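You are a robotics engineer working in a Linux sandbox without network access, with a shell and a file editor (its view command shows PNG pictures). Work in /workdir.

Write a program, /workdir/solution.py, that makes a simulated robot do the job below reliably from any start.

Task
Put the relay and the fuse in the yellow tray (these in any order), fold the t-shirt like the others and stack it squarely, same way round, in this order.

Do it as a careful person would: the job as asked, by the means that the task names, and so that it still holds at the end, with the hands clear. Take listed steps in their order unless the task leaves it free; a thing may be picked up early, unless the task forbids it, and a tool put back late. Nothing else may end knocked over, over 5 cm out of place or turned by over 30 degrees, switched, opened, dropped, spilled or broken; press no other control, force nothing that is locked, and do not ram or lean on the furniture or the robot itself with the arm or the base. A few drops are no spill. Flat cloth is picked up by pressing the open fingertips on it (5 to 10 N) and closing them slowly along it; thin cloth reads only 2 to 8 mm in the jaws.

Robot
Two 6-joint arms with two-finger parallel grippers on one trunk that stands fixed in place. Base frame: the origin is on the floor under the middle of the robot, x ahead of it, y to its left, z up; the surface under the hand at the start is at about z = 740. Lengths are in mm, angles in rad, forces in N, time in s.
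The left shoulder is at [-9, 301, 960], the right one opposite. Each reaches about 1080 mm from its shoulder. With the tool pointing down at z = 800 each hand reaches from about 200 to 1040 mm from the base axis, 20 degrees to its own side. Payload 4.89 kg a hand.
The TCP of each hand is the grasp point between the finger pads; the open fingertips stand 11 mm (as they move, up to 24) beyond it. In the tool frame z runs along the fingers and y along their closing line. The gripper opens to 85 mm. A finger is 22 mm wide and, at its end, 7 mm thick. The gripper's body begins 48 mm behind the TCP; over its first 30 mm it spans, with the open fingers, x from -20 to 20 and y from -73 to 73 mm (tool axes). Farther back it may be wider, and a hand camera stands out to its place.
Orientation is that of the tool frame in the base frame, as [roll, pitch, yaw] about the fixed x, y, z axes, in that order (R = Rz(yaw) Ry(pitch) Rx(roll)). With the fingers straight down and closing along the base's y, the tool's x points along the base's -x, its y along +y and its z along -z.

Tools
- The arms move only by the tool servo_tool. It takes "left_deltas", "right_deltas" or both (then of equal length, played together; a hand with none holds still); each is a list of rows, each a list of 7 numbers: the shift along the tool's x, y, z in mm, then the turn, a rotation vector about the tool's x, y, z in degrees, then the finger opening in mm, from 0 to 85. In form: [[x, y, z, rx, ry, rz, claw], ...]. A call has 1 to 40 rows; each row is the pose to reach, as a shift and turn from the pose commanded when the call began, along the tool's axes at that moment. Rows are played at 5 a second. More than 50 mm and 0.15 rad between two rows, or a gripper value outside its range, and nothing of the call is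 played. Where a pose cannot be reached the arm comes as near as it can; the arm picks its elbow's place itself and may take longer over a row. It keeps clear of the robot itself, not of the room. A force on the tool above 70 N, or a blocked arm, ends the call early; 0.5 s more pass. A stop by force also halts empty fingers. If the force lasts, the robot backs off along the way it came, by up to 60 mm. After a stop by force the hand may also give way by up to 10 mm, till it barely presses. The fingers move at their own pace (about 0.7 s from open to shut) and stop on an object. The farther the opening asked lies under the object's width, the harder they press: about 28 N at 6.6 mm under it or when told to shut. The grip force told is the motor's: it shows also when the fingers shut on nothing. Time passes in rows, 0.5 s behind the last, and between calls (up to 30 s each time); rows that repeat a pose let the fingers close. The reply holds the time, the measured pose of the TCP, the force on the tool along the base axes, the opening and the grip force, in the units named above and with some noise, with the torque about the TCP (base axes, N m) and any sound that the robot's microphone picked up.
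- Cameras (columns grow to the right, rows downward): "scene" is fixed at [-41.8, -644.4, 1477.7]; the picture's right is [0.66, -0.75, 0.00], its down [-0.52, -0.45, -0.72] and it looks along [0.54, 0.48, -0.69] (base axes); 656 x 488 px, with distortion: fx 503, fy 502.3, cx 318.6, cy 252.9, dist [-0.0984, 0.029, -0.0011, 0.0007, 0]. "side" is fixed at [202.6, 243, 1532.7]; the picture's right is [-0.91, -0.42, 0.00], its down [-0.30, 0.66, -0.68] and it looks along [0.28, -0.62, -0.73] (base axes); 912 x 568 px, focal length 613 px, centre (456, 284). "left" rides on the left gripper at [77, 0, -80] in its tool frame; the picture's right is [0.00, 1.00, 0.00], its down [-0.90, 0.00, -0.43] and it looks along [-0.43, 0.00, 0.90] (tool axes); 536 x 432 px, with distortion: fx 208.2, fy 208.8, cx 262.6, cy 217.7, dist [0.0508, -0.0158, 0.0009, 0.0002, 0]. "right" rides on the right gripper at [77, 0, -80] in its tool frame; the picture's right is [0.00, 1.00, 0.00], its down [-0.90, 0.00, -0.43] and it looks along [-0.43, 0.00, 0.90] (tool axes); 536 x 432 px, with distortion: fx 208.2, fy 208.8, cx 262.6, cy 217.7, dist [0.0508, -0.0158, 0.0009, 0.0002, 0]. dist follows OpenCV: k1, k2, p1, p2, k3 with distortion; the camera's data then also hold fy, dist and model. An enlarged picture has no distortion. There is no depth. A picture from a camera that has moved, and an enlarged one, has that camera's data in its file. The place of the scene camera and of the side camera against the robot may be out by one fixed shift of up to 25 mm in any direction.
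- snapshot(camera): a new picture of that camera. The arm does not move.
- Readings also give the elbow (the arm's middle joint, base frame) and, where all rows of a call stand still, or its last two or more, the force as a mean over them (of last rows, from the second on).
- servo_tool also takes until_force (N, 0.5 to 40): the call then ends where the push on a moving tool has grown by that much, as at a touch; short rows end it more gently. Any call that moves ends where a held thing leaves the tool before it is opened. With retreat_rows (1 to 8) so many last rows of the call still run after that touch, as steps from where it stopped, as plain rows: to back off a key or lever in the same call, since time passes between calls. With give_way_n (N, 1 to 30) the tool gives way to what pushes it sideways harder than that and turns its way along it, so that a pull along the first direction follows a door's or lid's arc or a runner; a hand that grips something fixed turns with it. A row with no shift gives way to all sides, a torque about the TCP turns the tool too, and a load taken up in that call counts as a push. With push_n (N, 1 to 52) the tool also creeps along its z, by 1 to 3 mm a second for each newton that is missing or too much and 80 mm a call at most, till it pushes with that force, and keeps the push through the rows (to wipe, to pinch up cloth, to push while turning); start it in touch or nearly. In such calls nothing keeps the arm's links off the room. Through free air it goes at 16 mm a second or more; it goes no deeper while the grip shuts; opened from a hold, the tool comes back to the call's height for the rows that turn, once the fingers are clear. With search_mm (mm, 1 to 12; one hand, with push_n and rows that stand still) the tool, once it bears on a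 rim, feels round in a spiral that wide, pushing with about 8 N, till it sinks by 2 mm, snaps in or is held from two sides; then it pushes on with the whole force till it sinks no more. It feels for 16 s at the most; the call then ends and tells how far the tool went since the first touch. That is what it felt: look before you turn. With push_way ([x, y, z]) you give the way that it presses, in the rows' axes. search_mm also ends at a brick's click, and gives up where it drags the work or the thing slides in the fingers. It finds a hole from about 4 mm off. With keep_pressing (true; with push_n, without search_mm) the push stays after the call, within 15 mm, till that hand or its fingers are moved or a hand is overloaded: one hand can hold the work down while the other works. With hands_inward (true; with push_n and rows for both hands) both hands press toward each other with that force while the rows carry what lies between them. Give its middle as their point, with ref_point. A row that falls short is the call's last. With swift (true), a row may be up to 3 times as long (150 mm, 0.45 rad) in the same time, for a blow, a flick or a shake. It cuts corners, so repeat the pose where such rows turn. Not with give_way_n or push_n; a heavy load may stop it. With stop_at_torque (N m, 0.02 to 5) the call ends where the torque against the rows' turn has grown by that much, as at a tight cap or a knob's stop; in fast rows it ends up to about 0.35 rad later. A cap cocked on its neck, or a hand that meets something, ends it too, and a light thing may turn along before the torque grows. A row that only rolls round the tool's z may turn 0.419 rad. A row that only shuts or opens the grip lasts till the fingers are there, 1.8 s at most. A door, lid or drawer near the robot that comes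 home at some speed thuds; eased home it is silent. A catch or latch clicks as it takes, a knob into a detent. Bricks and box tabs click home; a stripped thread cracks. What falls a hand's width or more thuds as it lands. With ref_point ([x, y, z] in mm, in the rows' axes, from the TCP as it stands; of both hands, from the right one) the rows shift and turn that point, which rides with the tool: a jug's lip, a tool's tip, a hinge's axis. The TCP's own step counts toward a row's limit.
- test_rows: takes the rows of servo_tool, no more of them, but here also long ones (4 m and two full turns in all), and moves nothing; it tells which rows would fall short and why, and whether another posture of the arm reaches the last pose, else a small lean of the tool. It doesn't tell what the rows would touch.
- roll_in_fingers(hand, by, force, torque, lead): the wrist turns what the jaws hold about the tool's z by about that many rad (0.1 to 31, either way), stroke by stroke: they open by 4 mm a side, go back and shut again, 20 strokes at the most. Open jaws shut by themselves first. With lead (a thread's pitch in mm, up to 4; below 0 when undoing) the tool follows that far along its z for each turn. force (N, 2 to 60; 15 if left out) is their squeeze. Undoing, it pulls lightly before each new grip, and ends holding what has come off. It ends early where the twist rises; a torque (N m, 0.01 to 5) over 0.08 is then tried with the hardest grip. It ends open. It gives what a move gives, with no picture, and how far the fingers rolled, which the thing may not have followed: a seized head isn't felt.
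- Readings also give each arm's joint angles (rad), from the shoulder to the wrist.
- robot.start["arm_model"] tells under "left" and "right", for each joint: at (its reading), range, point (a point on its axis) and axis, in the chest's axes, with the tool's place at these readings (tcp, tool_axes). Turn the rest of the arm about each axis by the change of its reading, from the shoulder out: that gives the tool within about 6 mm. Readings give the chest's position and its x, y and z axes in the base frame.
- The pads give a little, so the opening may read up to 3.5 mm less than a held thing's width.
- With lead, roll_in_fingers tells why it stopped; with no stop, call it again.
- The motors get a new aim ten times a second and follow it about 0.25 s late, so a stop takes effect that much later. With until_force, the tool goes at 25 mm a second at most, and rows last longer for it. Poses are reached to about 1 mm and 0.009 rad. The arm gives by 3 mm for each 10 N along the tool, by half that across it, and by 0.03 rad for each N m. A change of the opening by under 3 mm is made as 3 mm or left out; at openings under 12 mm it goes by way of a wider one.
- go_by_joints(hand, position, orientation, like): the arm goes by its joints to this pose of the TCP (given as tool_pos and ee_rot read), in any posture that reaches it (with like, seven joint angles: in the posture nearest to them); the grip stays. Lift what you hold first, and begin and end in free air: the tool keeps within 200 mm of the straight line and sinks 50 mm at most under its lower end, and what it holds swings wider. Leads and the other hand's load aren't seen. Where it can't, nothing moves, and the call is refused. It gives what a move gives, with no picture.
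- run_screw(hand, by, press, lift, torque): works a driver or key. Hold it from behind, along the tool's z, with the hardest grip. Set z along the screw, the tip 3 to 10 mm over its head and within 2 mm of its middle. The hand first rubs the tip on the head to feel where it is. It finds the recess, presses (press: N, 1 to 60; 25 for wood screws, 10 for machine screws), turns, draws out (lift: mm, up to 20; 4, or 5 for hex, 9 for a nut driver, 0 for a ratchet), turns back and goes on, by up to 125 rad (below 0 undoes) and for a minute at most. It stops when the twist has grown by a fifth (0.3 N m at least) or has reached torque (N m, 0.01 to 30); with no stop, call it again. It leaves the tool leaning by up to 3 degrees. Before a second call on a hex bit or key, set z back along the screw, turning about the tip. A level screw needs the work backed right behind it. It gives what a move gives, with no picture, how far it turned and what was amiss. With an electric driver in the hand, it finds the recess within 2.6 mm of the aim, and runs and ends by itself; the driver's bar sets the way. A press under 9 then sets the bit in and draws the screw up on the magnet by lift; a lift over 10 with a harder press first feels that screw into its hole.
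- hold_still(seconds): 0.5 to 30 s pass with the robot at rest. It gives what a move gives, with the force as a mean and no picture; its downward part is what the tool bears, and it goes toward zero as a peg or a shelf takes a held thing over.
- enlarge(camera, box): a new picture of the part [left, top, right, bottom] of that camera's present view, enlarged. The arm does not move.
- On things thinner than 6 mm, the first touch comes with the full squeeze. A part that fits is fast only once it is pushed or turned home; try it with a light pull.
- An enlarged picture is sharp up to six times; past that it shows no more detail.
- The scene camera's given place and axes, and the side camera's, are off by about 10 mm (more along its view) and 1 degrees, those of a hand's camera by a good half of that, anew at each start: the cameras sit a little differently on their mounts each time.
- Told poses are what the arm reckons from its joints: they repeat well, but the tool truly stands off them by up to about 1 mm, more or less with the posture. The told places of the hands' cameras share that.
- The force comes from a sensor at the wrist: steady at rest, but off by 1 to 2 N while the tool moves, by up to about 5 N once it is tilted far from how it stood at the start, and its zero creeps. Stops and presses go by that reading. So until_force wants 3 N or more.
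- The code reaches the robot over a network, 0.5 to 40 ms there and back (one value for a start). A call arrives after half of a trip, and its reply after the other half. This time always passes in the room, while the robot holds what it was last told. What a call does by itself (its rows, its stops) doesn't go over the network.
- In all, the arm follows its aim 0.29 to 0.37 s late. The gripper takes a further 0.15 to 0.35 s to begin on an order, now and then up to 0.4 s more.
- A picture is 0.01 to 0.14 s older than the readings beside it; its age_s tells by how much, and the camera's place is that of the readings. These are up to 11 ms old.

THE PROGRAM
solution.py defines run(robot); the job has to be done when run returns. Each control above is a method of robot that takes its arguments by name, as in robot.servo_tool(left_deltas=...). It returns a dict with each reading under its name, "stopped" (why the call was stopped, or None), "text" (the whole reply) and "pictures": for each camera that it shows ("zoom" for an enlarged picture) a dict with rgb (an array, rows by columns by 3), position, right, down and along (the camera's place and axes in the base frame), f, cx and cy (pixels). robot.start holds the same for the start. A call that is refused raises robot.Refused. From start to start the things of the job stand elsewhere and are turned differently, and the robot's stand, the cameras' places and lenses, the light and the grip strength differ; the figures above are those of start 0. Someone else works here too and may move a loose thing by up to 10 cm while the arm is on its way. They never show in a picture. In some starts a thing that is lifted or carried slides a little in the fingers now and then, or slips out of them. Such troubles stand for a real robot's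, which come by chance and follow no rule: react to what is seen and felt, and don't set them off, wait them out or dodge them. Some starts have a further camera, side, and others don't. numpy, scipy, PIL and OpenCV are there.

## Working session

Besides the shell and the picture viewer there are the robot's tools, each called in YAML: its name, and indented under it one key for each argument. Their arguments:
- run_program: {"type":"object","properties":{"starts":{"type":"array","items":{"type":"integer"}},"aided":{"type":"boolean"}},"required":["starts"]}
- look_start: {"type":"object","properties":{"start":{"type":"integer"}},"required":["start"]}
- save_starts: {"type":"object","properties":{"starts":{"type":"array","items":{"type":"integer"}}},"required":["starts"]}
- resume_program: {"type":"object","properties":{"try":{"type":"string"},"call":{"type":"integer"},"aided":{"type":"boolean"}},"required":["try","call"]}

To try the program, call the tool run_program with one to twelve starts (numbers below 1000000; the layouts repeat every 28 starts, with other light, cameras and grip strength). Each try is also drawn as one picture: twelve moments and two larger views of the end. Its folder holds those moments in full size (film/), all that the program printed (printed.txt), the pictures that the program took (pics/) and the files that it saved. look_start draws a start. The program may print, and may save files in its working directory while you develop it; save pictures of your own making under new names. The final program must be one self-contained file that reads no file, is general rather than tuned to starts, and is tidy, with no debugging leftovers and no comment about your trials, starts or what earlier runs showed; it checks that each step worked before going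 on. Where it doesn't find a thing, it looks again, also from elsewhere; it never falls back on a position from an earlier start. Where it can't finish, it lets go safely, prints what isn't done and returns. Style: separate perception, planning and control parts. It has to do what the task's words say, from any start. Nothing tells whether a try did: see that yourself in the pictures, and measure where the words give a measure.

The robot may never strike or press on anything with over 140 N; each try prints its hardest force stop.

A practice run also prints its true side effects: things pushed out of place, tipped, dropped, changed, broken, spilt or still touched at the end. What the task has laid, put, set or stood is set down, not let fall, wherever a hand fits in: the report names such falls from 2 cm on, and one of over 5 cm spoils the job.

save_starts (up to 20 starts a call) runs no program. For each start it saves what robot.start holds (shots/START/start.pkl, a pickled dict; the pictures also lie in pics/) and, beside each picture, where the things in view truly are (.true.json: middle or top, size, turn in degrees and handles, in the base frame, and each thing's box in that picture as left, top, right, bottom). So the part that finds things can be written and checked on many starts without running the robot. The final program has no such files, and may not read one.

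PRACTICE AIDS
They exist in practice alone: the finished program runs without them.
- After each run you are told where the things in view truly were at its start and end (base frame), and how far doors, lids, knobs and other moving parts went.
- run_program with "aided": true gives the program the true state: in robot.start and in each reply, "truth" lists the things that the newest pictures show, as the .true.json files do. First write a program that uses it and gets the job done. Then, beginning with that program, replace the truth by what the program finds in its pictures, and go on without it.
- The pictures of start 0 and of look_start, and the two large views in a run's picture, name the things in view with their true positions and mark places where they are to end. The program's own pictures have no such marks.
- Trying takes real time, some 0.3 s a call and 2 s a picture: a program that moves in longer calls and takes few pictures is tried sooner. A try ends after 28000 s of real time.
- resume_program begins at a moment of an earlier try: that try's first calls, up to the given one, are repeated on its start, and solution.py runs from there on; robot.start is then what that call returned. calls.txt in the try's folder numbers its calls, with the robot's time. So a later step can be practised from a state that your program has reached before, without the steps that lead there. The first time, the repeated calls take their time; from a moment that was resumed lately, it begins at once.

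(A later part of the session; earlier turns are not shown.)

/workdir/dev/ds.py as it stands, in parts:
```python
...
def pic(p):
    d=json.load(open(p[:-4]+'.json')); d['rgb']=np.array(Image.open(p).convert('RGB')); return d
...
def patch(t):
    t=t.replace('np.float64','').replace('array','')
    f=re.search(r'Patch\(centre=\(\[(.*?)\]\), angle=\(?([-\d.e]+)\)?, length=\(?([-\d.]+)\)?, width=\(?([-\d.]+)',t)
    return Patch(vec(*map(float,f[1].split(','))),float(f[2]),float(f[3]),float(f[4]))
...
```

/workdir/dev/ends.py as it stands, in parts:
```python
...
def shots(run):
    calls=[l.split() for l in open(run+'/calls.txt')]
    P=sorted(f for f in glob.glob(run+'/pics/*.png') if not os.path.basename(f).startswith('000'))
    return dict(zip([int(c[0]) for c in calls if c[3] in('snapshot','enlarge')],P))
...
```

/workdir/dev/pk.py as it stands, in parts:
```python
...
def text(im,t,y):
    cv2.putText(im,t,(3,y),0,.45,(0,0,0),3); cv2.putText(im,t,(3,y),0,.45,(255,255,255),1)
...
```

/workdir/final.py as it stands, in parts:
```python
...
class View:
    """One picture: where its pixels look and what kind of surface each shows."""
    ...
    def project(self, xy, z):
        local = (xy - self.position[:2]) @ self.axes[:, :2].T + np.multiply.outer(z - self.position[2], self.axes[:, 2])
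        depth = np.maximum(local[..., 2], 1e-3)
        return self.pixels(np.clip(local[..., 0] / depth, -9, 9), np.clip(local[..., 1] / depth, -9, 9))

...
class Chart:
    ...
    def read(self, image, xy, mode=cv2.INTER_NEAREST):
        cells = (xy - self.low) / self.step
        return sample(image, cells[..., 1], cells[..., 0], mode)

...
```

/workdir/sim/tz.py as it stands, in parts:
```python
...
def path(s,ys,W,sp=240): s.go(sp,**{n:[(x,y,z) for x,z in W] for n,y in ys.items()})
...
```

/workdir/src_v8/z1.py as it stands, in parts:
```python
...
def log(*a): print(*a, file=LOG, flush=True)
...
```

View /workdir/view/p0.jpg

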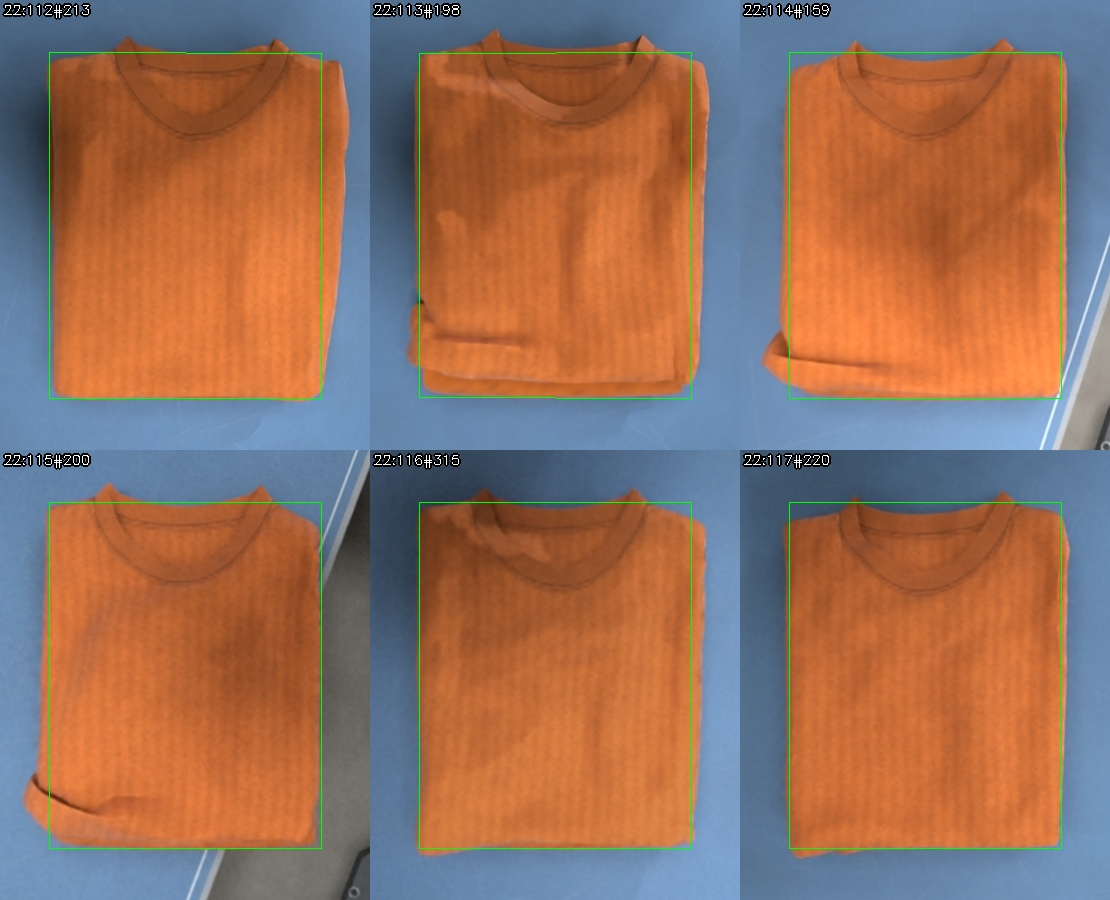

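View /workdir/view/p1.jpg

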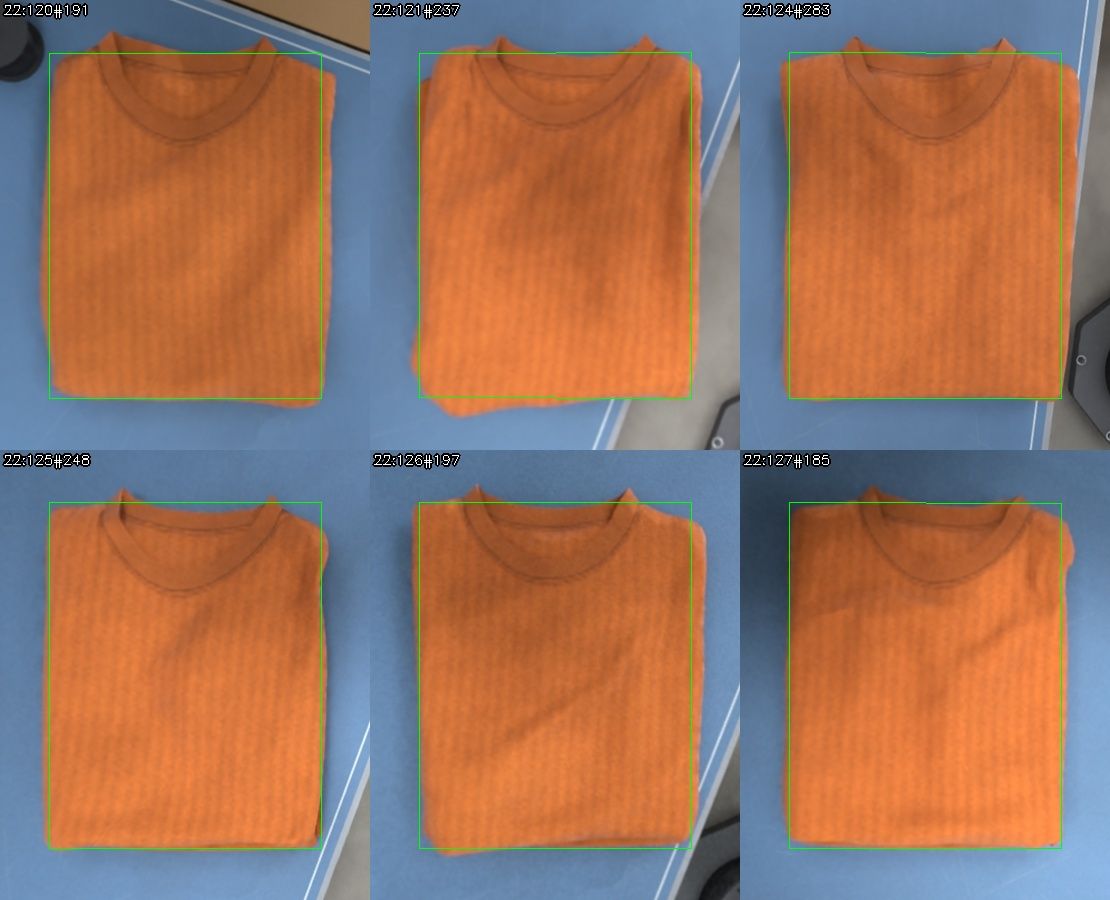

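```bash
cd /workdir; cat dev/tk.py; cat dev/jt2.py; cat src/d2_plan.py; grep -h -E 'tucked|stack |flat\?' runs/022_start11[2-7]/log.txt | cut -c1-260
```

```text
import sys; sys.path.insert(0,'/workdir/dev')
from pk import *
ims=[]
for run in sorted(glob.glob('/workdir/runs/020_*')+glob.glob('/workdir/runs/021*')):
    S=shots(run); L=open(run+'/log.txt').read().split('\n')
    for l in L:
        m=re.match(r'\[#(\d+) [^\]]*\] (.*)',l)
        if not m: continue
        n,t=int(m[1]),m[2]
        if t.startswith('tucked'): F=patch(t); tn=n
        if t.startswith('stacked'):
            p=pic(S[tn]); e=View(p).mount_error(); v=View(p,np.zeros(4) if e is None else e); o=find_neckline(v,F,TABLE+6)
            G=Patch(F.point(180,0),F.angle+180,0,0); im,px=top(v,G,TABLE+6,2.4,(230,330))
            for b in (0,140): cv2.polylines(im,[px(np.array([F.point(-20,b),F.point(380,b)]))],False,(255,255,0))
            text(im,'%s#%d %s'%(run.split('start')[1],n,o),12); ims.append(im)
sheet_of(ims,6,'/workdir/view/a.jpg')
import sys; sys.path.insert(0,'/workdir/dev')
from ds import *
for run in sys.argv[1:]:
    run='/workdir/runs/'+run; L=open(run+'/log.txt').read().split('\n'); ph=None
    for i,l in enumerate(L):
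        m=re.match(r'\[#(\d+) [^\]]*\] (.*)',l)
        if not m: continue
        n,t=int(m[1]),m[2]; w=t.split()
        if w[0] in('stack','tuck','slope'): ph=w[0]; n0=n; rec={}
        if ph=='tuck' and w[0]=='hung2': st=' '.join(w[1:4])
        if w[0]=='tucked': F=patch(t); lg=t[t.index('width=0)')+9:-2]
        if ph=='stack' and w[0] in('down','shut','hung2','laid'):
            rec[w[0]]=(n,{h:[float(x) for x in re.findall(r'-?[\d.]+',q)] for h,q in re.findall(r'([LR]) (-?\d+ [^LR]*)',t.split('|')[1])})
        if w[0]=='stacked':
            o=''
            if 'down' not in rec: rec['down']=rec['shut']
            if 'hung2' not in rec: rec['hung2']=rec['shut']
            for h in 'RL':
                d,s,g=(rec[k][1][h] for k in('down','shut','hung2'))
                o+=' %s a%3.0f b%3.0f z%3.0f y%4.0f Fz%2.0f/%2.0f g%.1f>%.1f |'%(h,*F.local(vec(*s[:2])),d[2],d[3],d[8],s[8],s[9],g[9])
            print('%3s#%3d c%d'%(run.split('start')[1],n,rec['down'][0]-n0),o,t[8:t.index(']')+1].replace('  ',' '),lg.replace('crease','')[:28],st)


# ======================================================================================
# Planning: handling the shirt
# ======================================================================================
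HANG = TABLE + 810
TIP = 24.0
SWAYS = np.array([(0.0, 0.0)] + [lean * way(a) for lean, step in ((10, 60), (21, 36), (33, 30)) for a in range(0, 360, step)])
# A line of cloth that two hands hold: its middle, direction and height, the fingers' lean, and how steeply it falls.
Bar = namedtuple('Bar', 'middle angle z lean slope', defaults=[(0.0, 0.0), 0.0])


def pinch_pose(arm, xy, closing, gap, floor, wall, prefer=None):
    """The most upright pose with both open fingertips on a spot, closing along an angle if the arm can."""
    wanted = nearest_yaw(arm, xy, closing, -35.0 * arm.side if prefer is None else prefer)
    options = [(yaw, lean) for yaw in np.linspace(wanted, arm.heading(xy), 7) for lean in range(-38, 39, 2)]
    poses = np.array([pose(xy - fingertip(gap) * way(lean)[1] * way(yaw),
                           floor + 2 + vec(fingertip(gap), 11) @ abs(way(lean)), yaw, gap, lean * way(yaw))
                      for yaw, lean in options])
    length, (room, links) = arm.stretch(poses[:, :3], poses[:, LEAN]), arm.shape(poses)
    good = (length < arm.FARTHEST - 6) & (length > arm.NEAREST + 3) & (room > 0) & (wall_room(links, wall) > 0)
    cost = np.where(good, [abs(lean) + 0.35 * abs(yaw - wanted) for yaw, lean in options], np.inf)
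    return poses[np.argmin(cost)] if good.any() else None


def tip_offset(lean):
    """From the TCP to the tips of the shut fingers."""
    tilt = np.radians(norm(lean, axis=-1, keepdims=True))
    return TIP * np.concatenate([unit(lean) * np.sin(tilt), -np.cos(tilt)], -1)


def bar_of(held):
    """The line from the first hand's fingertips to the second's, and its length."""
    a, b = (p[:3] + tip_offset(p[LEAN]) for p in held.values())
    return Bar((a + b)[:2] / 2, angle_of(b - a), (a + b)[2] / 2), norm((b - a)[:2])


def carried(arms, held, course, wall, stretch=0.0):
    """Waypoints by which two hands take the line between them along a course, leaning to keep clear of each other."""
    start, length = bar_of(held)
    legs, last = {h: [] for h in held}, {h: np.zeros(2) for h in held}
    for bar in course:
        poses, costs, links = [], [], []
        for (hand, p), end in zip(held.items(), (-0.5, 0.5)):
            out, down = end * (length + stretch) * way(bar.slope)
            tips = pose(bar.middle + out * way(bar.angle), bar.z - down + TIP, p[YAW] + wrap(bar.angle - start.angle), 0, bar.lean)
            tried = arms[hand].leaned(tips + np.pad(SWAYS, ((0, 0), (4, 1))))
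            tried[:, :3] -= tip_offset(tried[:, LEAN]) + TIP * UP
            room, shape = own_room(arms[hand], tried, wall)
            poses.append(tried)
            links.append(shape)
            costs.append(4 * np.maximum(0, 12 - room) + norm(tried[:, LEAN] - bar.lean, axis=1) + 0.6 * norm(SWAYS - last[hand], axis=1))
        cost = np.add.outer(*costs)
        for count in (1, 400):
            i, j = np.unravel_index(np.argsort(cost, None)[:count], cost.shape)
            squeeze = np.maximum(0, 45 - link_distance(links[0][i], links[1][j]))
            if not squeeze.any():
                break
        best = np.argmin(cost[i, j] + 3 * squeeze)
        for hand, tried, k in zip(held, poses, (i[best], j[best])):
            legs[hand].append(tried[k])
            last[hand] = SWAYS[k]
    return legs


def lifted(start, top):
    """The course from a line on the table up to one in the air: straight up at first, then over."""
    turn, rise = wrap(top.angle - start.angle), top.z - start.z
    return [Bar(start.middle + k * (top.middle - start.middle), start.angle + k * turn, start.z + rise * h)
            for k, h in ((0, 0.1), (0.05, 0.4), (0.3, 0.75), (0.65, 0.97), (1, 1))]


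def reared(start, length, top, slope):
    """The same, but the line's first end rises ahead of the other, so that cloth which lies across it slides off."""
    foot, turn = start.middle + length / 2 * way(start.angle), wrap(top.angle - start.angle)
    course = [Bar(foot - length / 2 * way(s)[0] * way(start.angle), start.angle, start.z + rise + length / 2 * way(s)[1], slope=s)
              for s, rise in ((0.1 * slope, 25), (0.45 * slope, 30), (0.8 * slope, 35), (slope, 70))]
    middle = (course[-1].middle + top.middle) / 2
    return course + [Bar(middle, start.angle + turn / 2, top.z - 0.4 * length * way(0.6 * slope)[1], slope=0.6 * slope), top]


def draped(end, ahead, profile, tilt):
    """The course that lays down what hangs from a line; the profile is (distance before the end, height above it)."""
    last = len(profile) - 1
    return [Bar(end.middle - before * ahead, end.angle, end.z + height, -tilt * ahead * max(0, 1 - (last - i) / 2))
            for i, (before, height) in enumerate(profile)]


class Lane:
    """The free part of the mat between the tray and the pile, and how the arms reach it."""

    def __init__(self, arms, near, wall, tray, pile, room):
        self.arms, self.near, self.wall, self.tray, self.pile, self.room = arms, near, wall, tray, pile, room
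        self.left, self.right = tray.corners()[:, 1].min(), pile.corners()[:, 1].max() + 10

    def middle(self, right_room, left_room):
        """The y nearest to the robot's middle that leaves so much room to the pile and to the tray."""
        low, high = self.right + right_room, self.left - left_room
        return np.clip(-70.0, low, high) if low < high else (low + high) / 2

    def depth(self, right, left):
        """The x up to which the mat is free between two y's."""
        xs = np.arange(self.near + 395, self.wall, 10)
        free = self.room(np.stack(np.meshgrid(xs, np.linspace(right, left, 25)), -1)).min(0) > 35
        return xs[max(0, np.logical_and.accumulate(free).sum() - 1)]

    def floor(self, xy):
        return PILE_TOP if self.pile.outside(xy) < 70 else TABLE

    def pinch(self, hand, xy, closing, gap, floor=TABLE, prefer=None):
        return pinch_pose(self.arms[hand], xy, closing, gap, floor, self.wall, prefer)

    def reach(self, ys, z, lean):
        """The least and the greatest x at which the hands reach their y's at a height, leaning so far at most."""
        xs = np.arange(150.0, self.wall - 55, 10)
        good = np.ones(len(xs), bool)
        for hand, y in ys.items():
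            arm = self.arms[hand]
            poses = np.array([pose((x, y), z, 0, 0) for x in xs])
            poses[:, YAW] = arm.heading(poses)
            poses = arm.leaned(poses)
            good &= (arm.shape(poses)[0] > 5) & (norm(poses[:, LEAN], axis=1) <= lean)
        if not good.any():
            raise Trouble('the hands do not both reach the free part of the mat')
        run = xs[blobs(good[None], 1)[0][0]]
        return run[0], run[-1]

    def within_reach(self, bar, length):
        """A line along y, moved along x as far as the hands need it."""
        ys = {h: bar.middle[1] + SIDE[h] * length / 2 for h in HANDS}
        return bar._replace(middle=vec(np.clip(bar.middle[0], *self.reach(ys, bar.z + TIP, 60)), bar.middle[1]))

    def hold(self, points, closing, gap, floor, plan):
        """How two hands best pinch two spots and take them along the course that a plan makes of their line."""
        options = []
        for order in (HANDS, HANDS[::-1]):
            choices = [[self.pinch(h, xy, closing, gap, floor, prefer) for prefer in (-88, 88)] for h, xy in zip(order, points)]
            for pair in itertools.product(*([p for p in c if p is not None] for c in choices)):
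                held = dict(zip(order, pair))
                if spare_room(self.arms, {h: p[None] for h, p in held.items()}, self.wall) < -12:
                    continue
                legs = carried(self.arms, held, sum(plan(*bar_of(held)), []), self.wall)
                paths = densify(self.arms, {h: [shifted(p, 100), p] + legs[h] for h, p in held.items()}, 45.0)
                room = spare_room(self.arms, paths, self.wall)
                effort = sum(norm(p[-1, LEAN]) + norm(held[h][LEAN]) + abs(p[:, YAW] - self.arms[h].heading(p)).max() / 12
                             for h, p in paths.items())
                options.append((3 * min(room, 30) - effort, room, held))
        return max(options, key=lambda o: o[0], default=(-np.inf, -np.inf, None))

    def trail(self, hand):
        """Where the low end of the shirt comes down from a hand, and where that hand goes to draw it out."""
        arm, other = self.arms[hand], self.arms[OTHER[hand]]
        spots = Chart((self.near + 95, self.right + 50), (self.near + 480, self.left - 50), 25.0).xy.reshape(-1, 2)
        aloft = arm.shape(arm.leaned(np.array([pose(xy, HANG, arm.heading(xy), 0) for xy in spots])))[0]
        taken = norm(spots - other.base[:2], axis=1)
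        options = []
        for turn in range(-40, 81, 20):
            ends = spots + 330 * way(arm.side * (90 + turn))
            line = np.linspace(spots, ends, 5)
            free = np.min([self.tray.outside(line).min(0) - 110, self.pile.outside(line).min(0) - 60,
                           line[3, :, 0] - self.near - 80, self.left - line[3, :, 1],
                           self.room(line).min(0) - 60, self.wall - 170 - ends[:, 0], 4 * (aloft - 2),
                           taken - 400, 900 - taken, norm(ends - arm.base[:2], axis=1) - 330], 0)
            score = np.minimum(free, 30) - abs(turn) / 4 - norm((spots + ends) / 2 - (560, -60), axis=1) / 25
            options.append((score.max(), spots[np.argmax(score)], ends[np.argmax(score)]))
        return max(options, key=lambda o: o[0])[1:]

    def side_course(self, start, length, sense, slope):
        """Hangs the shirt from one side and lays it flat, away from the robot (sense 1) or toward it (-1)."""
        y = self.middle(385, 380) - 250 + length / 2
        ys = {h: y + SIDE[h] * length / 2 for h in HANDS}
        low, high = self.reach(ys, TABLE + 35, 30)
        if sense > 0:
            x = min(high, self.wall - 100, self.depth(y - 330, y + 330) - 20, np.clip(895, self.near + 395, max(820, self.near + 455)))
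        else:
            x = max(low, self.near + 25)
        profile = [(575, 565), (430, 400), (300, 265), (160, 125), (62, 42), (0, 0)]
        end = Bar(vec(x, y), 90.0 - 3.5 * (sense > 0), TABLE + 12)
        course = [self.within_reach(bar, length) for bar in draped(end, vec(sense, 0), profile, 0)]
        return reared(start, length, course[0], slope) if slope else lifted(start, course[0]), course[1:]

    def tuck_course(self, start, _, short):
        """Lifts the flat shirt by a line across it and lays it down over its hem, which points toward the tray."""
        y = min(self.left - 42, start.middle[1] + 320) - short
        profile = [(358, 330), (280, 245), (175, 138), (72, 46), (0, 0)]
        course = draped(Bar(vec(start.middle[0], y), 0.0, TABLE + 16), vec(0, 1), profile, 20)
        return lifted(start, course[0]), course[1:]

    def stack_course(self, start, offset):
        """Hangs the shirt from a side fold and lays it on the pile there and back, so that both sides go under."""
        pile = self.pile
        end = Bar(pile.point(offset, -122), pile.angle + 180, PILE_TOP + 26)
        profile = [(40, 520), (55, 470), (270, 262), (165, 150), (100, 75), (45, 28), (0, 0)]
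        course = draped(end, -way(pile.angle + 90), profile, 30)
        return lifted(start, course[0]), course[1:]

    def stack_strain(self, centres, angles):
        """How hard it is for the hands to lay the shirt on a pile at these poses."""
        frames = np.exp(1j * angles)
        left, right = (complex(*self.arms[h].base[:2]) for h in HANDS)
        far = np.maximum(abs(centres + frames * (-160 + 142j) - left), abs(centres + frames * (-160 - 128j) - left) + 15)
        near = abs(centres + frames * (95 - 128j) - right)
        crossed = abs(centres + frames * (-160 - 128j) - right)
        overhang = self.near - centres.real + abs(frames.real) * PACKET[0] / 2 + abs(frames.imag) * PACKET[1] / 2
        askew = abs(wrap(np.degrees(angles) + 85))
        return sum(weight * np.maximum(0, excess) for weight, excess in (
            (0.4, far - 930), (2, far - 1015), (1, 370 - near), (0.4, 430 - crossed), (2, 340 - crossed),
            (0.35, overhang), (2.5, askew - 15)))
[#164 t=245.4 real=3615] flat? 0.7 [646.5 624.  615. ] [240.5 210.5] [-207.5 -216.5] crease 0.001 |
[#178 t=267.6 real=3898] tucked 0 Patch(centre=([ 575.7, -344.2]), angle=(89.72314517401527), length=0, width=0) [364.5 366.  366. ] crease 0.016 was [369. 366. 363.] neck [ 9. -9.] |
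[#191 t=302.0 real=3957] tucked 0 Patch(centre=([ 571.9, -344. ]), angle=(90.46726289415805), length=0, width=0) [367.5 366.  364.5] crease 0.017 was [366. 366. 363.] neck [ 9. -3.] |
[#191 t=302.0 real=3958] stack 29 {'right': ([ 431. , -229.1,  762.5,  -89.5,    0. ,   -0. ,   44. ]), 'left': ([429.1,  -2.1, 762.5, -89.5,   0. ,  -0. ,  44. ])} |
[#136 t=194.8 real=2683] flat? 0.9 [673.5 657.  675. ] [237.5 243.5] [-219.5 -230. ] crease 0.003 |
[#150 t=216.1 real=2956] tucked 0 Patch(centre=([ 585. , -314.8]), angle=(90.13757937811779), length=0, width=0) [346.5 345.  339. ] crease 0.117 was [354.  346.5 334.5] neck [-9. -6.] |
[#175 t=282.8 real=3083] tucked 0 Patch(centre=([ 584.6, -316.6]), angle=(90.06225850548871), length=0, width=0) [348.  348.  340.5] crease 0.112 was [354.  348.  337.5] neck [-9. -9.] |
[#175 t=282.8 real=3083] stack 43 {'right': ([ 444.5, -212.7,  762.5,  -89.9,    0. ,   -0. ,   44. ]), 'left': ([444.3,   5.8, 762.5, -89.9,   0. ,  -0. ,  44. ])} |
[#115 t=164.2 real=2027] flat? 0.8 [678.  673.5 666. ] [213.5 215. ] [-216.5 -224. ] crease 0.001 |
[#129 t=183.3 real=2310] tucked 0 Patch(centre=([ 707.8, -106.6]), angle=(91.15915466257913), length=0, width=0) [364.5 369.  366. ] crease 0.006 was [364.5 369.  366. ] neck [ 3. -3.] |
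[#142 t=219.3 real=2392] tucked 0 Patch(centre=([ 714.8, -106. ]), angle=(90.76565512545464), length=0, width=0) [363.  367.5 366. ] crease 0.007 was [364.5 364.5 363. ] neck [ 3. -9.] |
[#142 t=219.3 real=2393] stack 49 {'right': ([573.2,   7.1, 762.5, -89.2,   0. ,  -0. ,  44. ]), 'left': ([570.2, 234.6, 762.5, -89.2,   0. ,  -0. ,  44. ])} |
[#143 t=204.4 real=2768] flat? 0.5 [682.5 679.5 678. ] [177.5 180.5] [-231.5 -231.5] crease 0.001 |
[#158 t=229.2 real=3083] tucked 0 Patch(centre=([ 768.1, -128.2]), angle=(90.01671946769558), length=0, width=0) [360. 363. 360.] crease 0.060 was [354.  363.  364.5] neck [  9. -12.] |
[#183 t=292.5 real=3205] tucked 0 Patch(centre=([ 769.2, -126.2]), angle=(89.25336000408618), length=0, width=0) [358.5 361.5 360. ] crease 0.073 was [354.  360.  364.5] neck [ 9. -9.] |
[#183 t=292.5 real=3205] stack 50 {'right': ([630.6, -20.4, 762.5, -90.7,  -0. ,  -0. ,  44. ]), 'left': ([633.6, 212.6, 762.5, -90.7,  -0. ,  -0. ,  44. ])} |
[#262 t=401.1 real=5542] flat? 1.0 [663.  678.  667.5] [251.  243.5] [-185.  -174.5] crease 0.005 |
[#275 t=425.1 real=5766] tucked 0 Patch(centre=([649.1, -84.3]), angle=(90.04818639076684), length=0, width=0) [363. 363. 363.] crease 0.007 was [363. 363. 363.] neck [  9. -12.] |
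[#292 t=469.6 real=5842] tucked 0 Patch(centre=([648.9, -84.8]), angle=(89.87146381895415), length=0, width=0) [363.  363.  364.5] crease 0.006 was [364.5 363.  363. ] neck [  9. -12.] |
[#292 t=469.6 real=5842] stack 35 {'right': ([509.2,  26.5, 762.5,  89.9,   0. ,   0. ,  44. ]), 'left': ([509.7, 256. , 762.5, -90.1,  -0. ,  -0. ,  44. ])} |
[#168 t=250.1 real=3396] flat? 1.0 [661.5 657.  631.5] [243.5 239. ] [-183.5 -192.5] crease 0.102 |
[#182 t=272.1 real=3749] tucked 0 Patch(centre=([608. ,  34.2]), angle=(89.53822903759689), length=0, width=0) [358.5 357.  357. ] crease 0.012 was [358.5 357.  357. ] neck [ 6. -9.] |
[#203 t=326.0 real=3855] tucked 0 Patch(centre=([611.2,  34.3]), angle=(89.5464132695673), length=0, width=0) [357. 357. 357.] crease 0.012 was [358.5 357.  357. ] neck [  6. -12.] |
[#203 t=326.0 real=3855] stack 28 {'right': ([472.1, 139.5, 762.5,  89.5,   0. ,   0. ,  44. ]), 'left': ([473.9, 369.4, 762.5, -90.5,  -0. ,  -0. ,  44. ])} |
```

```bash
cd /workdir; sed -i "s#glob.glob('/workdir/runs/020_\*')+glob.glob('/workdir/runs/021\*')#glob.glob('/workdir/runs/%s_*'%sys.argv[1])#; s/; o=find_neckline(v,F,TABLE+6)/; o=''/; s/TABLE+6,2.4,(230,330)/TABLE+6,1.7,(230,330)/; s/sheet_of(ims,6/sheet_of(ims,4/" dev/tk.py; python3 dev/tk.py 022; python3 dev/jt2.py $(cd runs; ls -d 022_*); grep -h -E 'tucked' runs/022_start12*/log.txt | cut -c1-260
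```

```text
112#213 c9  R a122 b112 z762 y -90 Fz 8/ 7 g6.5>6.5 | L a343 b118 z766 y -90 Fz 4/ 4 g7.3>3.6 | [ -1.7 -7.2 -10.7 21.2] [367.5 366.  364.5]  0.017 w 0.0 404 416
113#198 c10  R a110 b112 z760 y -90 Fz 9/ 8 g7.2>6.8 | L a323 b118 z766 y -90 Fz 5/ 4 g5.6>2.8 | [ 3.3  0.1 -13.1 10.8] [348.  348.  340.5]  0.112 w 0.0 397 409
114#159 c4  R a115 b118 z763 y -89 Fz 8/ 5 g5.9>4.3 | L a343 b118 z762 y -89 Fz 7/ 6 g4.3>3.5 | [ -1.4 16.5 -12.3 -2. ] [363.  367.5 366. ]  0.007 w 0.0 380 392
115#200 c4  R a104 b118 z765 y -91 Fz 7/ 5 g6.4>5.2 | L a337 b118 z762 y -91 Fz 7/ 5 g4.8>4.4 | [ 0.7 12.2 -10.2 -5.7] [358.5 361.5 360. ]  0.073 w 0.0 311 323
116#315 c10  R a117 b112 z761 y  90 Fz11/ 7 g7.1>6.8 | L a341 b118 z766 y -90 Fz 6/ 6 g5.3>4.8 | [-5. -6.7 -7.6 6.8] [363.  363.  364.5]  0.006 w 0.0 394 406
117#220 c4  R a104 b118 z762 y  90 Fz 9/ 6 g6.1>6.1 | L a334 b118 z763 y -90 Fz 9/ 4 g4.6>4.2 | [-8.2 -3.6 -5.7 1. ] [357. 357. 357.]  0.012 was  0.0 392 404
120#191 c4  R a113 b118 z760 y -88 Fz11/ 7 g7.9>7.6 | L a341 b118 z764 y -88 Fz 8/ 4 g4.8>4.3 | [ 4.1 -1.9 -6.6 6.1] [367.5 364.5 361.5]  0.037 w 0.0 375 387
121#237 c4  R a104 b118 z765 y -88 Fz 9/ 5 g5.3>5.3 | L a337 b118 z760 y -88 Fz 9/ 6 g5.6>5.6 | [-0.9 -4.2 2.8 4.7] [360. 360. 360.]  0.101 was  0.0 359 371
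124#283 c9  R a117 b112 z759 y  90 Fz 9/ 7 g7.2>6.8 | L a340 b118 z764 y -90 Fz 6/ 6 g4.3>4.0 | [ -3.7 -1.4 -10.  12.9] [364.5 363.  363. ]  0.119 w 0.0 341 353
125#248 c4  R a104 b118 z762 y  92 Fz 9/ 7 g6.4>5.2 | L a332 b118 z763 y -88 Fz10/ 5 g4.9>4.1 | [ -5.3 -2.1 -12.1 -1.4] [355.5 357.  351. ]  0.115 w 0.0 319 331
126#197 c10  R a113 b112 z761 y  91 Fz 9/ 6 g7.2>6.7 | L a339 b118 z766 y  91 Fz 5/ 5 g5.5>3.1 | [-2.3 -2.6 -7.1 7.9] [360.  363.  361.5]  0.011 w 0.0 371 383
127#185 c4  R a106 b118 z764 y -92 Fz 8/ 4 g6.0>5.7 | L a338 b118 z759 y -92 Fz 7/ 4 g5.7>5.1 | [ -4.  -3.4 -12.3  4.8] [361.5 363.  358.5]  0.002 w 0.0 394 406
[#157 t=239.0 real=2874] tucked 0 Patch(centre=([678.3, -69.9]), angle=(91.38179740314864), length=0, width=0) [363. 366. 366.] crease 0.057 was [363. 366. 363.] neck [15. -3.] |
[#174 t=281.5 real=2951] tucked 0 Patch(centre=([671.2, -69.8]), angle=(92.10477353899735), length=0, width=0) [367.5 364.5 361.5] crease 0.037 was [361.5 363.  366. ] neck [15.  3.] |
[#199 t=307.2 real=4405] tucked 0 Patch(centre=([ 765.6, -127.3]), angle=(91.58928597771074), length=0, width=0) [364.5 363.  363. ] crease 0.075 was [363.  364.5 360. ] neck [  3. -24.] |
[#220 t=363.2 real=4498] tucked 0 Patch(centre=([ 764.3, -118.7]), angle=(92.00504602696735), length=0, width=0) [360. 360. 360.] crease 0.101 was [361.5 361.5 358.5] neck [ 0. -9.] |
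[#244 t=379.4 real=4835] tucked 0 Patch(centre=([710.4, -74.9]), angle=(89.58465429343975), length=0, width=0) [366.  363.  364.5] crease 0.118 was [360.  364.5 370.5] neck [18.  3.] |
[#261 t=422.9 real=4903] tucked 0 Patch(centre=([707.7, -74. ]), angle=(89.62893982765095), length=0, width=0) [364.5 363.  363. ] crease 0.119 was [366. 366. 363.] neck [12. -6.] |
[#214 t=334.0 real=4237] tucked 0 Patch(centre=([721.6,  66.9]), angle=(90.65564743047676), length=0, width=0) [354.  358.5 354. ] crease 0.123 was [355.5 355.5 354. ] neck [ 12. -33.] |
[#231 t=374.1 real=4305] tucked 0 Patch(centre=([724.2,  68.4]), angle=(91.91565325916469), length=0, width=0) [355.5 357.  351. ] crease 0.115 was [352.5 355.5 357. ] neck [ 12. -36.] |
[#161 t=238.1 real=3390] tucked 0 Patch(centre=([704.3, -39.4]), angle=(91.0900292191667), length=0, width=0) [360.  363.  361.5] crease 0.005 was [354.  364.5 367.5] neck [ 3. -3.] |
[#174 t=271.7 real=3458] tucked 0 Patch(centre=([703.8, -38.9]), angle=(90.82726776055155), length=0, width=0) [360.  363.  361.5] crease 0.011 was [355.5 364.5 367.5] neck [ 3. -3.] |
[#151 t=222.1 real=2798] tucked 0 Patch(centre=([ 535.9, -201.8]), angle=(87.8497621765728), length=0, width=0) [361.5 363.  361.5] crease 0.001 was [367.5 363.  357. ] neck [ 3. -3.] |
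[#168 t=264.9 real=2877] tucked 0 Patch(centre=([ 547. , -201.3]), angle=(87.97072278709378), length=0, width=0) [361.5 363.  358.5] crease 0.002 was [367.5 363.  355.5] neck [  3. -12.] |
```

View /workdir/view/a.jpg

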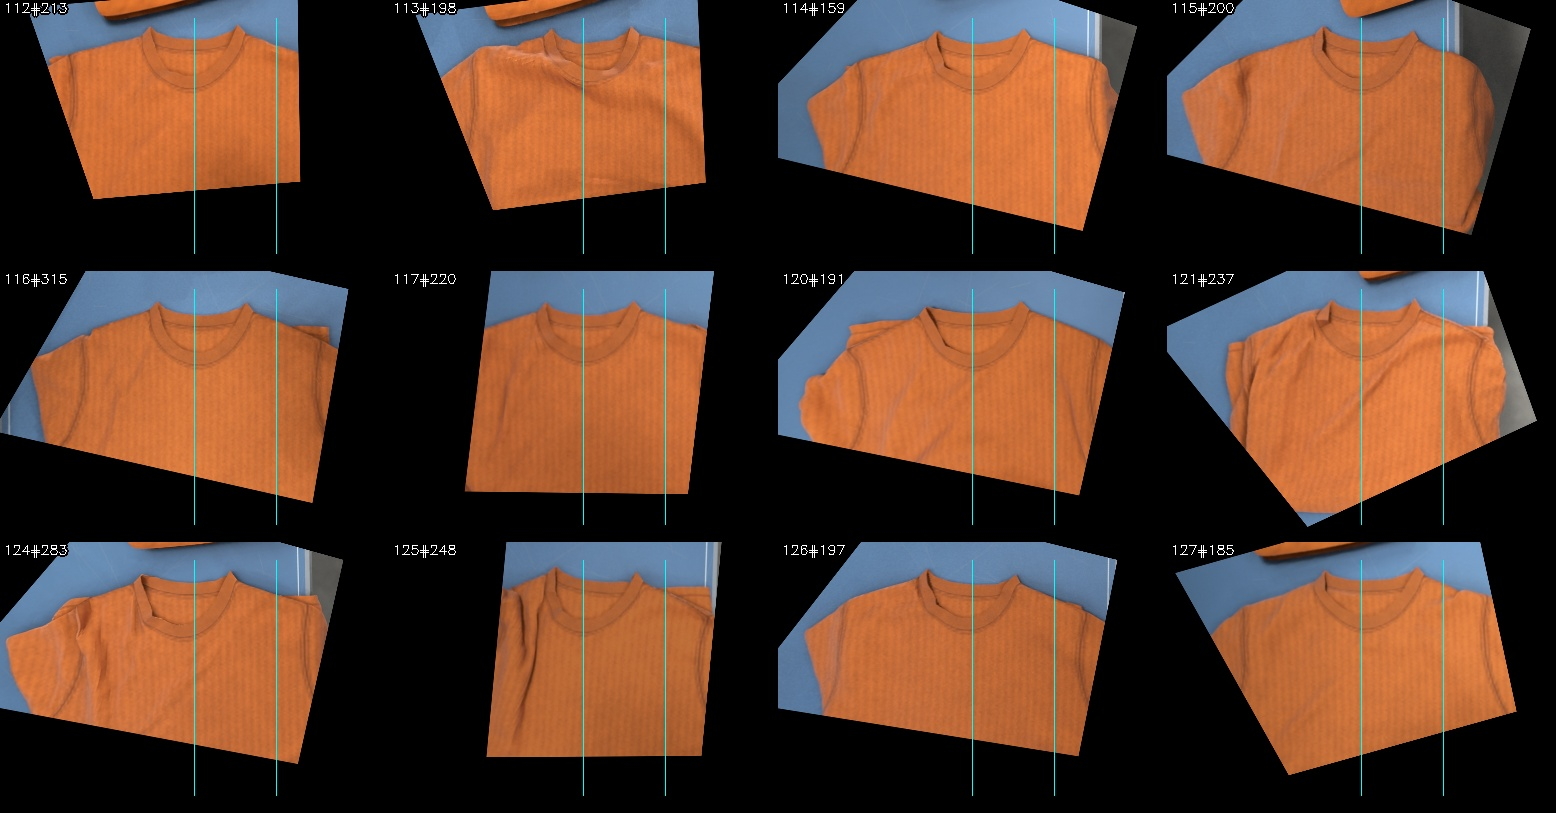

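```bash
cd /workdir; sed -i "s/p=pic(S\[tn\])/p=pic(S[tn-1])/" dev/tk.py; python3 dev/tk.py 022; cp view/a.jpg view/b.jpg
cat > dev/jv.py <<'E'
import sys; sys.path.insert(0,'/workdir/dev')
from pk import *
rows=[]
for s in sys.argv[2:]:
    run='/workdir/runs/%s_start%s'%(sys.argv[1],s); S=shots(run); L=open(run+'/log.txt').read().split('\n'); ph=None; ims=[]
    for l in L:
        m=re.match(r'\[#(\d+) [^\]]*\] (.*)',l)
        if not m: continue
        n,t=int(m[1]),m[2]
        if t.startswith('stack '): n0=n
        if t.startswith('stacked'):
            ks=[k for k in S if n0<k<=n+2]
            print(s,[(k,os.path.basename(S[k])) for k in ks])
E
python3 dev/jv.py 022 113 114 115 117; sed -n 1,200p src/z1.py
```

```text
113 [(189, '220_scene.png'), (190, '221_side.png'), (192, '223_scene.png'), (195, '226_right.png'), (196, '227_zoom.png'), (197, '228_scene.png'), (198, '229_side.png'), (199, '230_scene.png')]
114 [(150, '176_scene.png'), (151, '177_side.png'), (153, '179_scene.png'), (156, '182_right.png'), (157, '183_zoom.png'), (158, '184_scene.png'), (159, '185_side.png'), (161, '187_right.png')]
115 [(191, '221_scene.png'), (192, '222_side.png'), (194, '224_scene.png'), (197, '227_right.png'), (198, '228_zoom.png'), (199, '229_scene.png'), (200, '230_side.png'), (202, '232_right.png')]
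117 [(211, '243_scene.png'), (212, '244_side.png'), (214, '246_scene.png'), (217, '249_right.png'), (218, '250_zoom.png'), (219, '251_scene.png'), (220, '252_side.png'), (222, '254_right.png')]


import time, json, traceback
LOG = open('log.txt', 'a')
def log(*a): print(*a, file=LOG, flush=True)
np.set_printoptions(precision=1, suppress=True, linewidth=200)
V = {}; D = dict(t0=time.time(), k=0, T=None, cap=99000)
class Abort(BaseException): pass
class Spy:
    def __init__(s, r): s.r = r; s.start = r.start; s.Refused = r.Refused; s.n = 0; s.take(r.start)
    def take(s, o):
        for t in o.get('truth') or []:
            if t['name'] == 'orange t-shirt' and 'own_corners' in t: D['T'] = t
        P = sorted([t for t in o.get('truth') or [] if t['name'].startswith('folded')], key=lambda t: -t['centre'][2])
        if P: D['P'] = [(t['centre'][:2], wrap(t['yaw'] + 90)) for t in P]
    def __getattr__(s, k):
        def f(**a):
            if time.time() - D['t0'] > D['cap']: raise Abort()
            o = getattr(s.r, k)(**a); s.n += 1; s.take(o)
            if o.get('stopped'): log('   stop', s.n, o['stopped'][:150])
            if 'out of reach' in o.get('text', ''): log('   short', s.n, [l for l in o['text'].split(chr(10)) if 'reach' in l])
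            return o
        return f
def overlay(sheet, views, level, lines, marks):
    ims = [sample(v.rgb, *v.project(sheet.xy, level)) for v in views]; im = ims[0]
    if len(views) > 1:
        k0, k1 = (v.kinds(sheet.xy, level) for v in views)
        use = ((sheet.xy[..., 1] < (views[0].position[1] + views[1].position[1]) / 2) & (k1 != 0)) | (k0 == 0); im[use] = ims[1][use]
    sc = 2; im = cv2.resize(np.clip(im * .88, 0, 255).astype('u1')[::-1, ::-1, ::-1].copy(), None, fx=sc, fy=sc); H, W = sheet.mask.shape
    px = lambda p: np.round((np.c_[W - 1 - (p[:, 1] - sheet.low[1]) / sheet.step, H - 1 - (p[:, 0] - sheet.low[0]) / sheet.step] + .5) * sc - .5).astype('i4')
    for pts, col in lines: cv2.polylines(im, [px(np.array(pts))], False, col, 1, cv2.LINE_AA)
    for m in marks: cv2.circle(im, tuple(int(x) for x in px(np.array([m]))[0]), 4, (0, 255, 0), 1, cv2.LINE_AA)
    if D['T']:
        for i, c in enumerate(D['T']['own_corners'] + [D['T']['neck']]): cv2.putText(im, '0123n'[i], tuple(int(x) for x in px(np.array([c[:2]]))[0] + (-4, 4)), 0, .4, (0, 0, 0), 1)
    return im
def note(text, *cams, sheet=None, marks=(), frame=None, box=None, views=None, level=TABLE + 5, trace=False, pile=False, face=None):
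    hands = D['hands']; o = hands.reading
    for c in cams:
        if c in hands.robot.start['pictures'] and not D.get('standin'): hands.robot.snapshot(camera=c)
    log(f"[#{hands.robot.n} t={o['clock']:.1f} real={time.time() - D['t0']:.0f}] {text} |".replace('np.float64', '').replace('array', ''), *[f"{h[0].upper()} {' '.join('%.0f' % x for x in hands.pose[h][:6])} F{','.join('%.0f' % x for x in o[h + '_contact_force'])} g{o[h + '_finger_gap']}" for h in HANDS if hands.pose[h][GAP] < 80])
    if D['T'] and (cams or sheet): log('      ~', *[','.join('%.0f' % x for x in c) for c in D['T']['own_corners'] + [D['T']['neck']]], 'top', round(D['T']['top_z']))
    if pile and 'P' in D: log('      pile truth', D['P'])
    if face is not None and D['T']:
        c = np.array(D['T']['own_corners'])[:, :2]; log('   truth face', ((c[3] - c[2]) @ across(-way(face.angle)) > 0) != bool(D.get('standin')))
    if trace: log(traceback.format_exc()[-900:])
    if sheet is not None:
        lines = [(sheet.outline(sheet.mask), (90, 40, 0))]
        if frame is not None and frame.length == 0: lines.append(([frame.point(*p) for p in np.vstack([SLEEVE, neckline(22), SLEEVE[::-1] * (1, -1)])], (255, 255, 255)))
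        elif frame is not None: lines += [([frame.point(0, b), frame.point(660, b)], (255, 255, 255)) for b in (143, -143)]
        if box is not None: lines.append((np.vstack([box.corners()] * 2), (255, 255, 255)))
        im = overlay(sheet, views or sheet.views, level, lines, marks); cv2.putText(im, f'#{hands.robot.n} {text[:40]}', (4, 14), 0, .5, (0, 0, 0), 1); cv2.imwrite(f"n{D['k']:02d}.jpg", im); D['k'] += 1
_init = Sheet.__init__
def _init2(s, views, *a): s.views = views; _init(s, views, *a)
Sheet.__init__ = _init2
_shut, _press, _move = Handling.shut, Handling.press, Hands.move
def shut2(s, *a, **k): note('down'); _shut(s, *a, **k); note('shut')
def move2(s, *legs, **k):
    try: _move(s, *legs, **k)
    except Trouble as t:
        if 'no room' in str(t):
            start = dict(s.pose)
            for leg in legs:
                g = leg[0] if isinstance(leg, tuple) else leg; d = densify(s.arms, {h: [start[h]] + list(g.get(h, [])) for h in HANDS}, 30.); start.update({h: p[-1] for h, p in d.items()})
                sh = {h: s.arms[h].shape(d[h]) for h in HANDS}; ld = link_distance(sh['left'][1], sh['right'][1])
                log('WHY', [(h, sh[h][0].min().round(), d[h][sh[h][0].argmin()].round().tolist(), 'low', ((sh[h][1][:, 2:7, :, 2].min(2) - Arm.RADII[2:7]).min() - TABLE).round(), 'wall', wall_room(sh[h][1], s.wall).min().round()) for h in HANDS], ld.min().round(), [d[h][ld.argmin()].round().tolist() for h in HANDS])
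        raise
Handling.shut, Hands.move = shut2, move2
_hinit, _explore, _pinit, _run = Hands.__init__, Bench.explore, Pile.__init__, run
def hinit(s, r): D['hands'] = s; _hinit(s, r)
def explore(b): _explore(b); log('mat', b.mat, '\ntray', b.tray, '\npile', b.pile)
def pinit(s, b): _pinit(s, b); log('home', s.home)
Hands.__init__, Bench.explore, Pile.__init__ = hinit, explore, pinit
def run(robot):
    D['standin'] = 'WORLD' in globals()
    if D['standin']: globals()['FOLDED'] = np.array([(186., 143), (-186, 143)])
    try: _run(Spy(robot)); note('END', 'scene')
    except Abort: log('ABORT')
    except Exception: log(traceback.format_exc())
def flat(robot, once=True):
    for t in WORLD.things.values(): t['p'][:2] = WORLD.tray[:2]
    Parts.stow_all = Parts.confirm = lambda s: None; clear = Pile.clear_lane; flat0 = Shirt.lies_flat; n = [0]; att = Shirt.attempt; k = [0]
    def clear2(s, y, room):
        clear(s, y, room)
        if n[0]: return True
        lane = Shirt(s.bench, s).lane; WORLD.c.flat((lane.near + 235, lane.middle(385, 380) + 330), -90, True); WORLD.c.set(WORLD.c.x + [0, 0, 12]); WORLD.quiet = 0; s.hands.wait(1); return True
    def flat2(*a): n[0] += 1; flat0(*a); return True
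    def stop(s, *a): Shirt.TIME = 0; raise Trouble('stop')
    def att2(s):
        k[0] += 1
        if k[0] == (1 if once else 2): s.time_left = lambda: 1000 if s.busy else 0
        s.busy = True
        try: att(s)
        finally: s.busy = False
    Pile.clear_lane = clear2; Shirt.attempt = att2
    globals().update(find_neckline=lambda *a: np.zeros(2), creased=lambda *a: 0.); Shirt.lies_flat = flat2
    if once: Shirt.shake_out = stop
    else: Shirt.spread = stop
    run(robot)
def back(robot):
    def bad(s): raise Trouble('forced')
    Shirt.inspect = bad; flat(robot, False)
def heap(robot):
    Shirt.TIME = 330; run(robot)
def hem(robot):
    ph = Shirt.pinch_hem; gap = Hands.gap
    def ph2(s, *a):
        Hands.gap = lambda s, h: min(4., gap(s, h)); ph(s, *a); Hands.gap = gap
    Shirt.pinch_hem = ph2; flat(robot)
```

View /workdir/view/b.jpg

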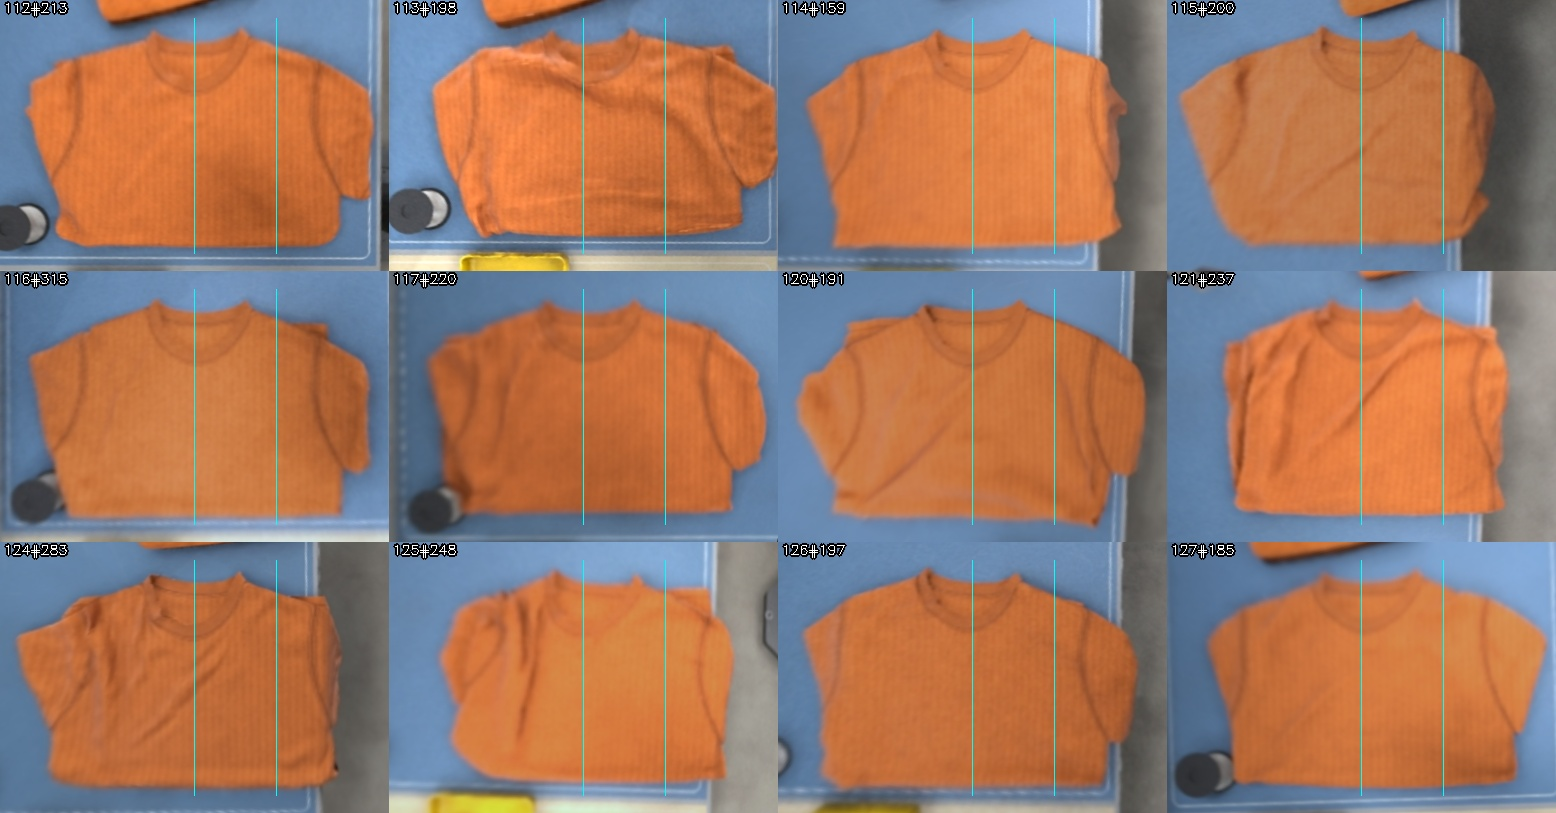

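```bash
cd /workdir; cat > dev/jv.py <<'E'
import sys; sys.path.insert(0,'/workdir/dev')
from pk import *
rows=[]
for s in sys.argv[2:]:
    run='/workdir/runs/%s_start%s'%(sys.argv[1],s); S=shots(run); L=open(run+'/log.txt').read().split('\n'); ph=None; ims=[]
    for l in L:
        m=re.match(r'\[#(\d+) [^\]]*\] (.*)',l)
        if not m: continue
        n,t=int(m[1]),m[2]
        if t.startswith('stack '): n0=n
        if t.startswith('pile P'): P=patch(t)
        if t.startswith('stacked'):
            ks=[k for k in S if n0<k<=n and ('scene' in S[k] or 'side' in S[k])]
            for j,k in enumerate(ks):
                v=View(pic(S[k])); hung=j<2 and len(ks)>3 or j<1
                u,w=v.project(P.centre[None],1020 if hung else 800)[:2]; r=(250 if 'side' in S[k] else 170) if hung else (170 if 'side' in S[k] else 130)
                im=cv2.getRectSubPix(cv2.imread(S[k]),(2*r,2*r),(float(u[0]),float(w[0]))); im=cv2.resize(im,(380,380),interpolation=cv2.INTER_CUBIC); text(im,'%s #%d'%(s,k),14); ims.append(im)
    ims=ims[:3]+ims[-1:]
    while len(ims)<4: ims.append(ims[0]*0)
    rows.append(np.hstack(ims))
cv2.imwrite('/workdir/view/a.jpg',np.vstack(rows))
E
python3 dev/jv.py 022 113 114 115 117
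```

```text
(no output)
```

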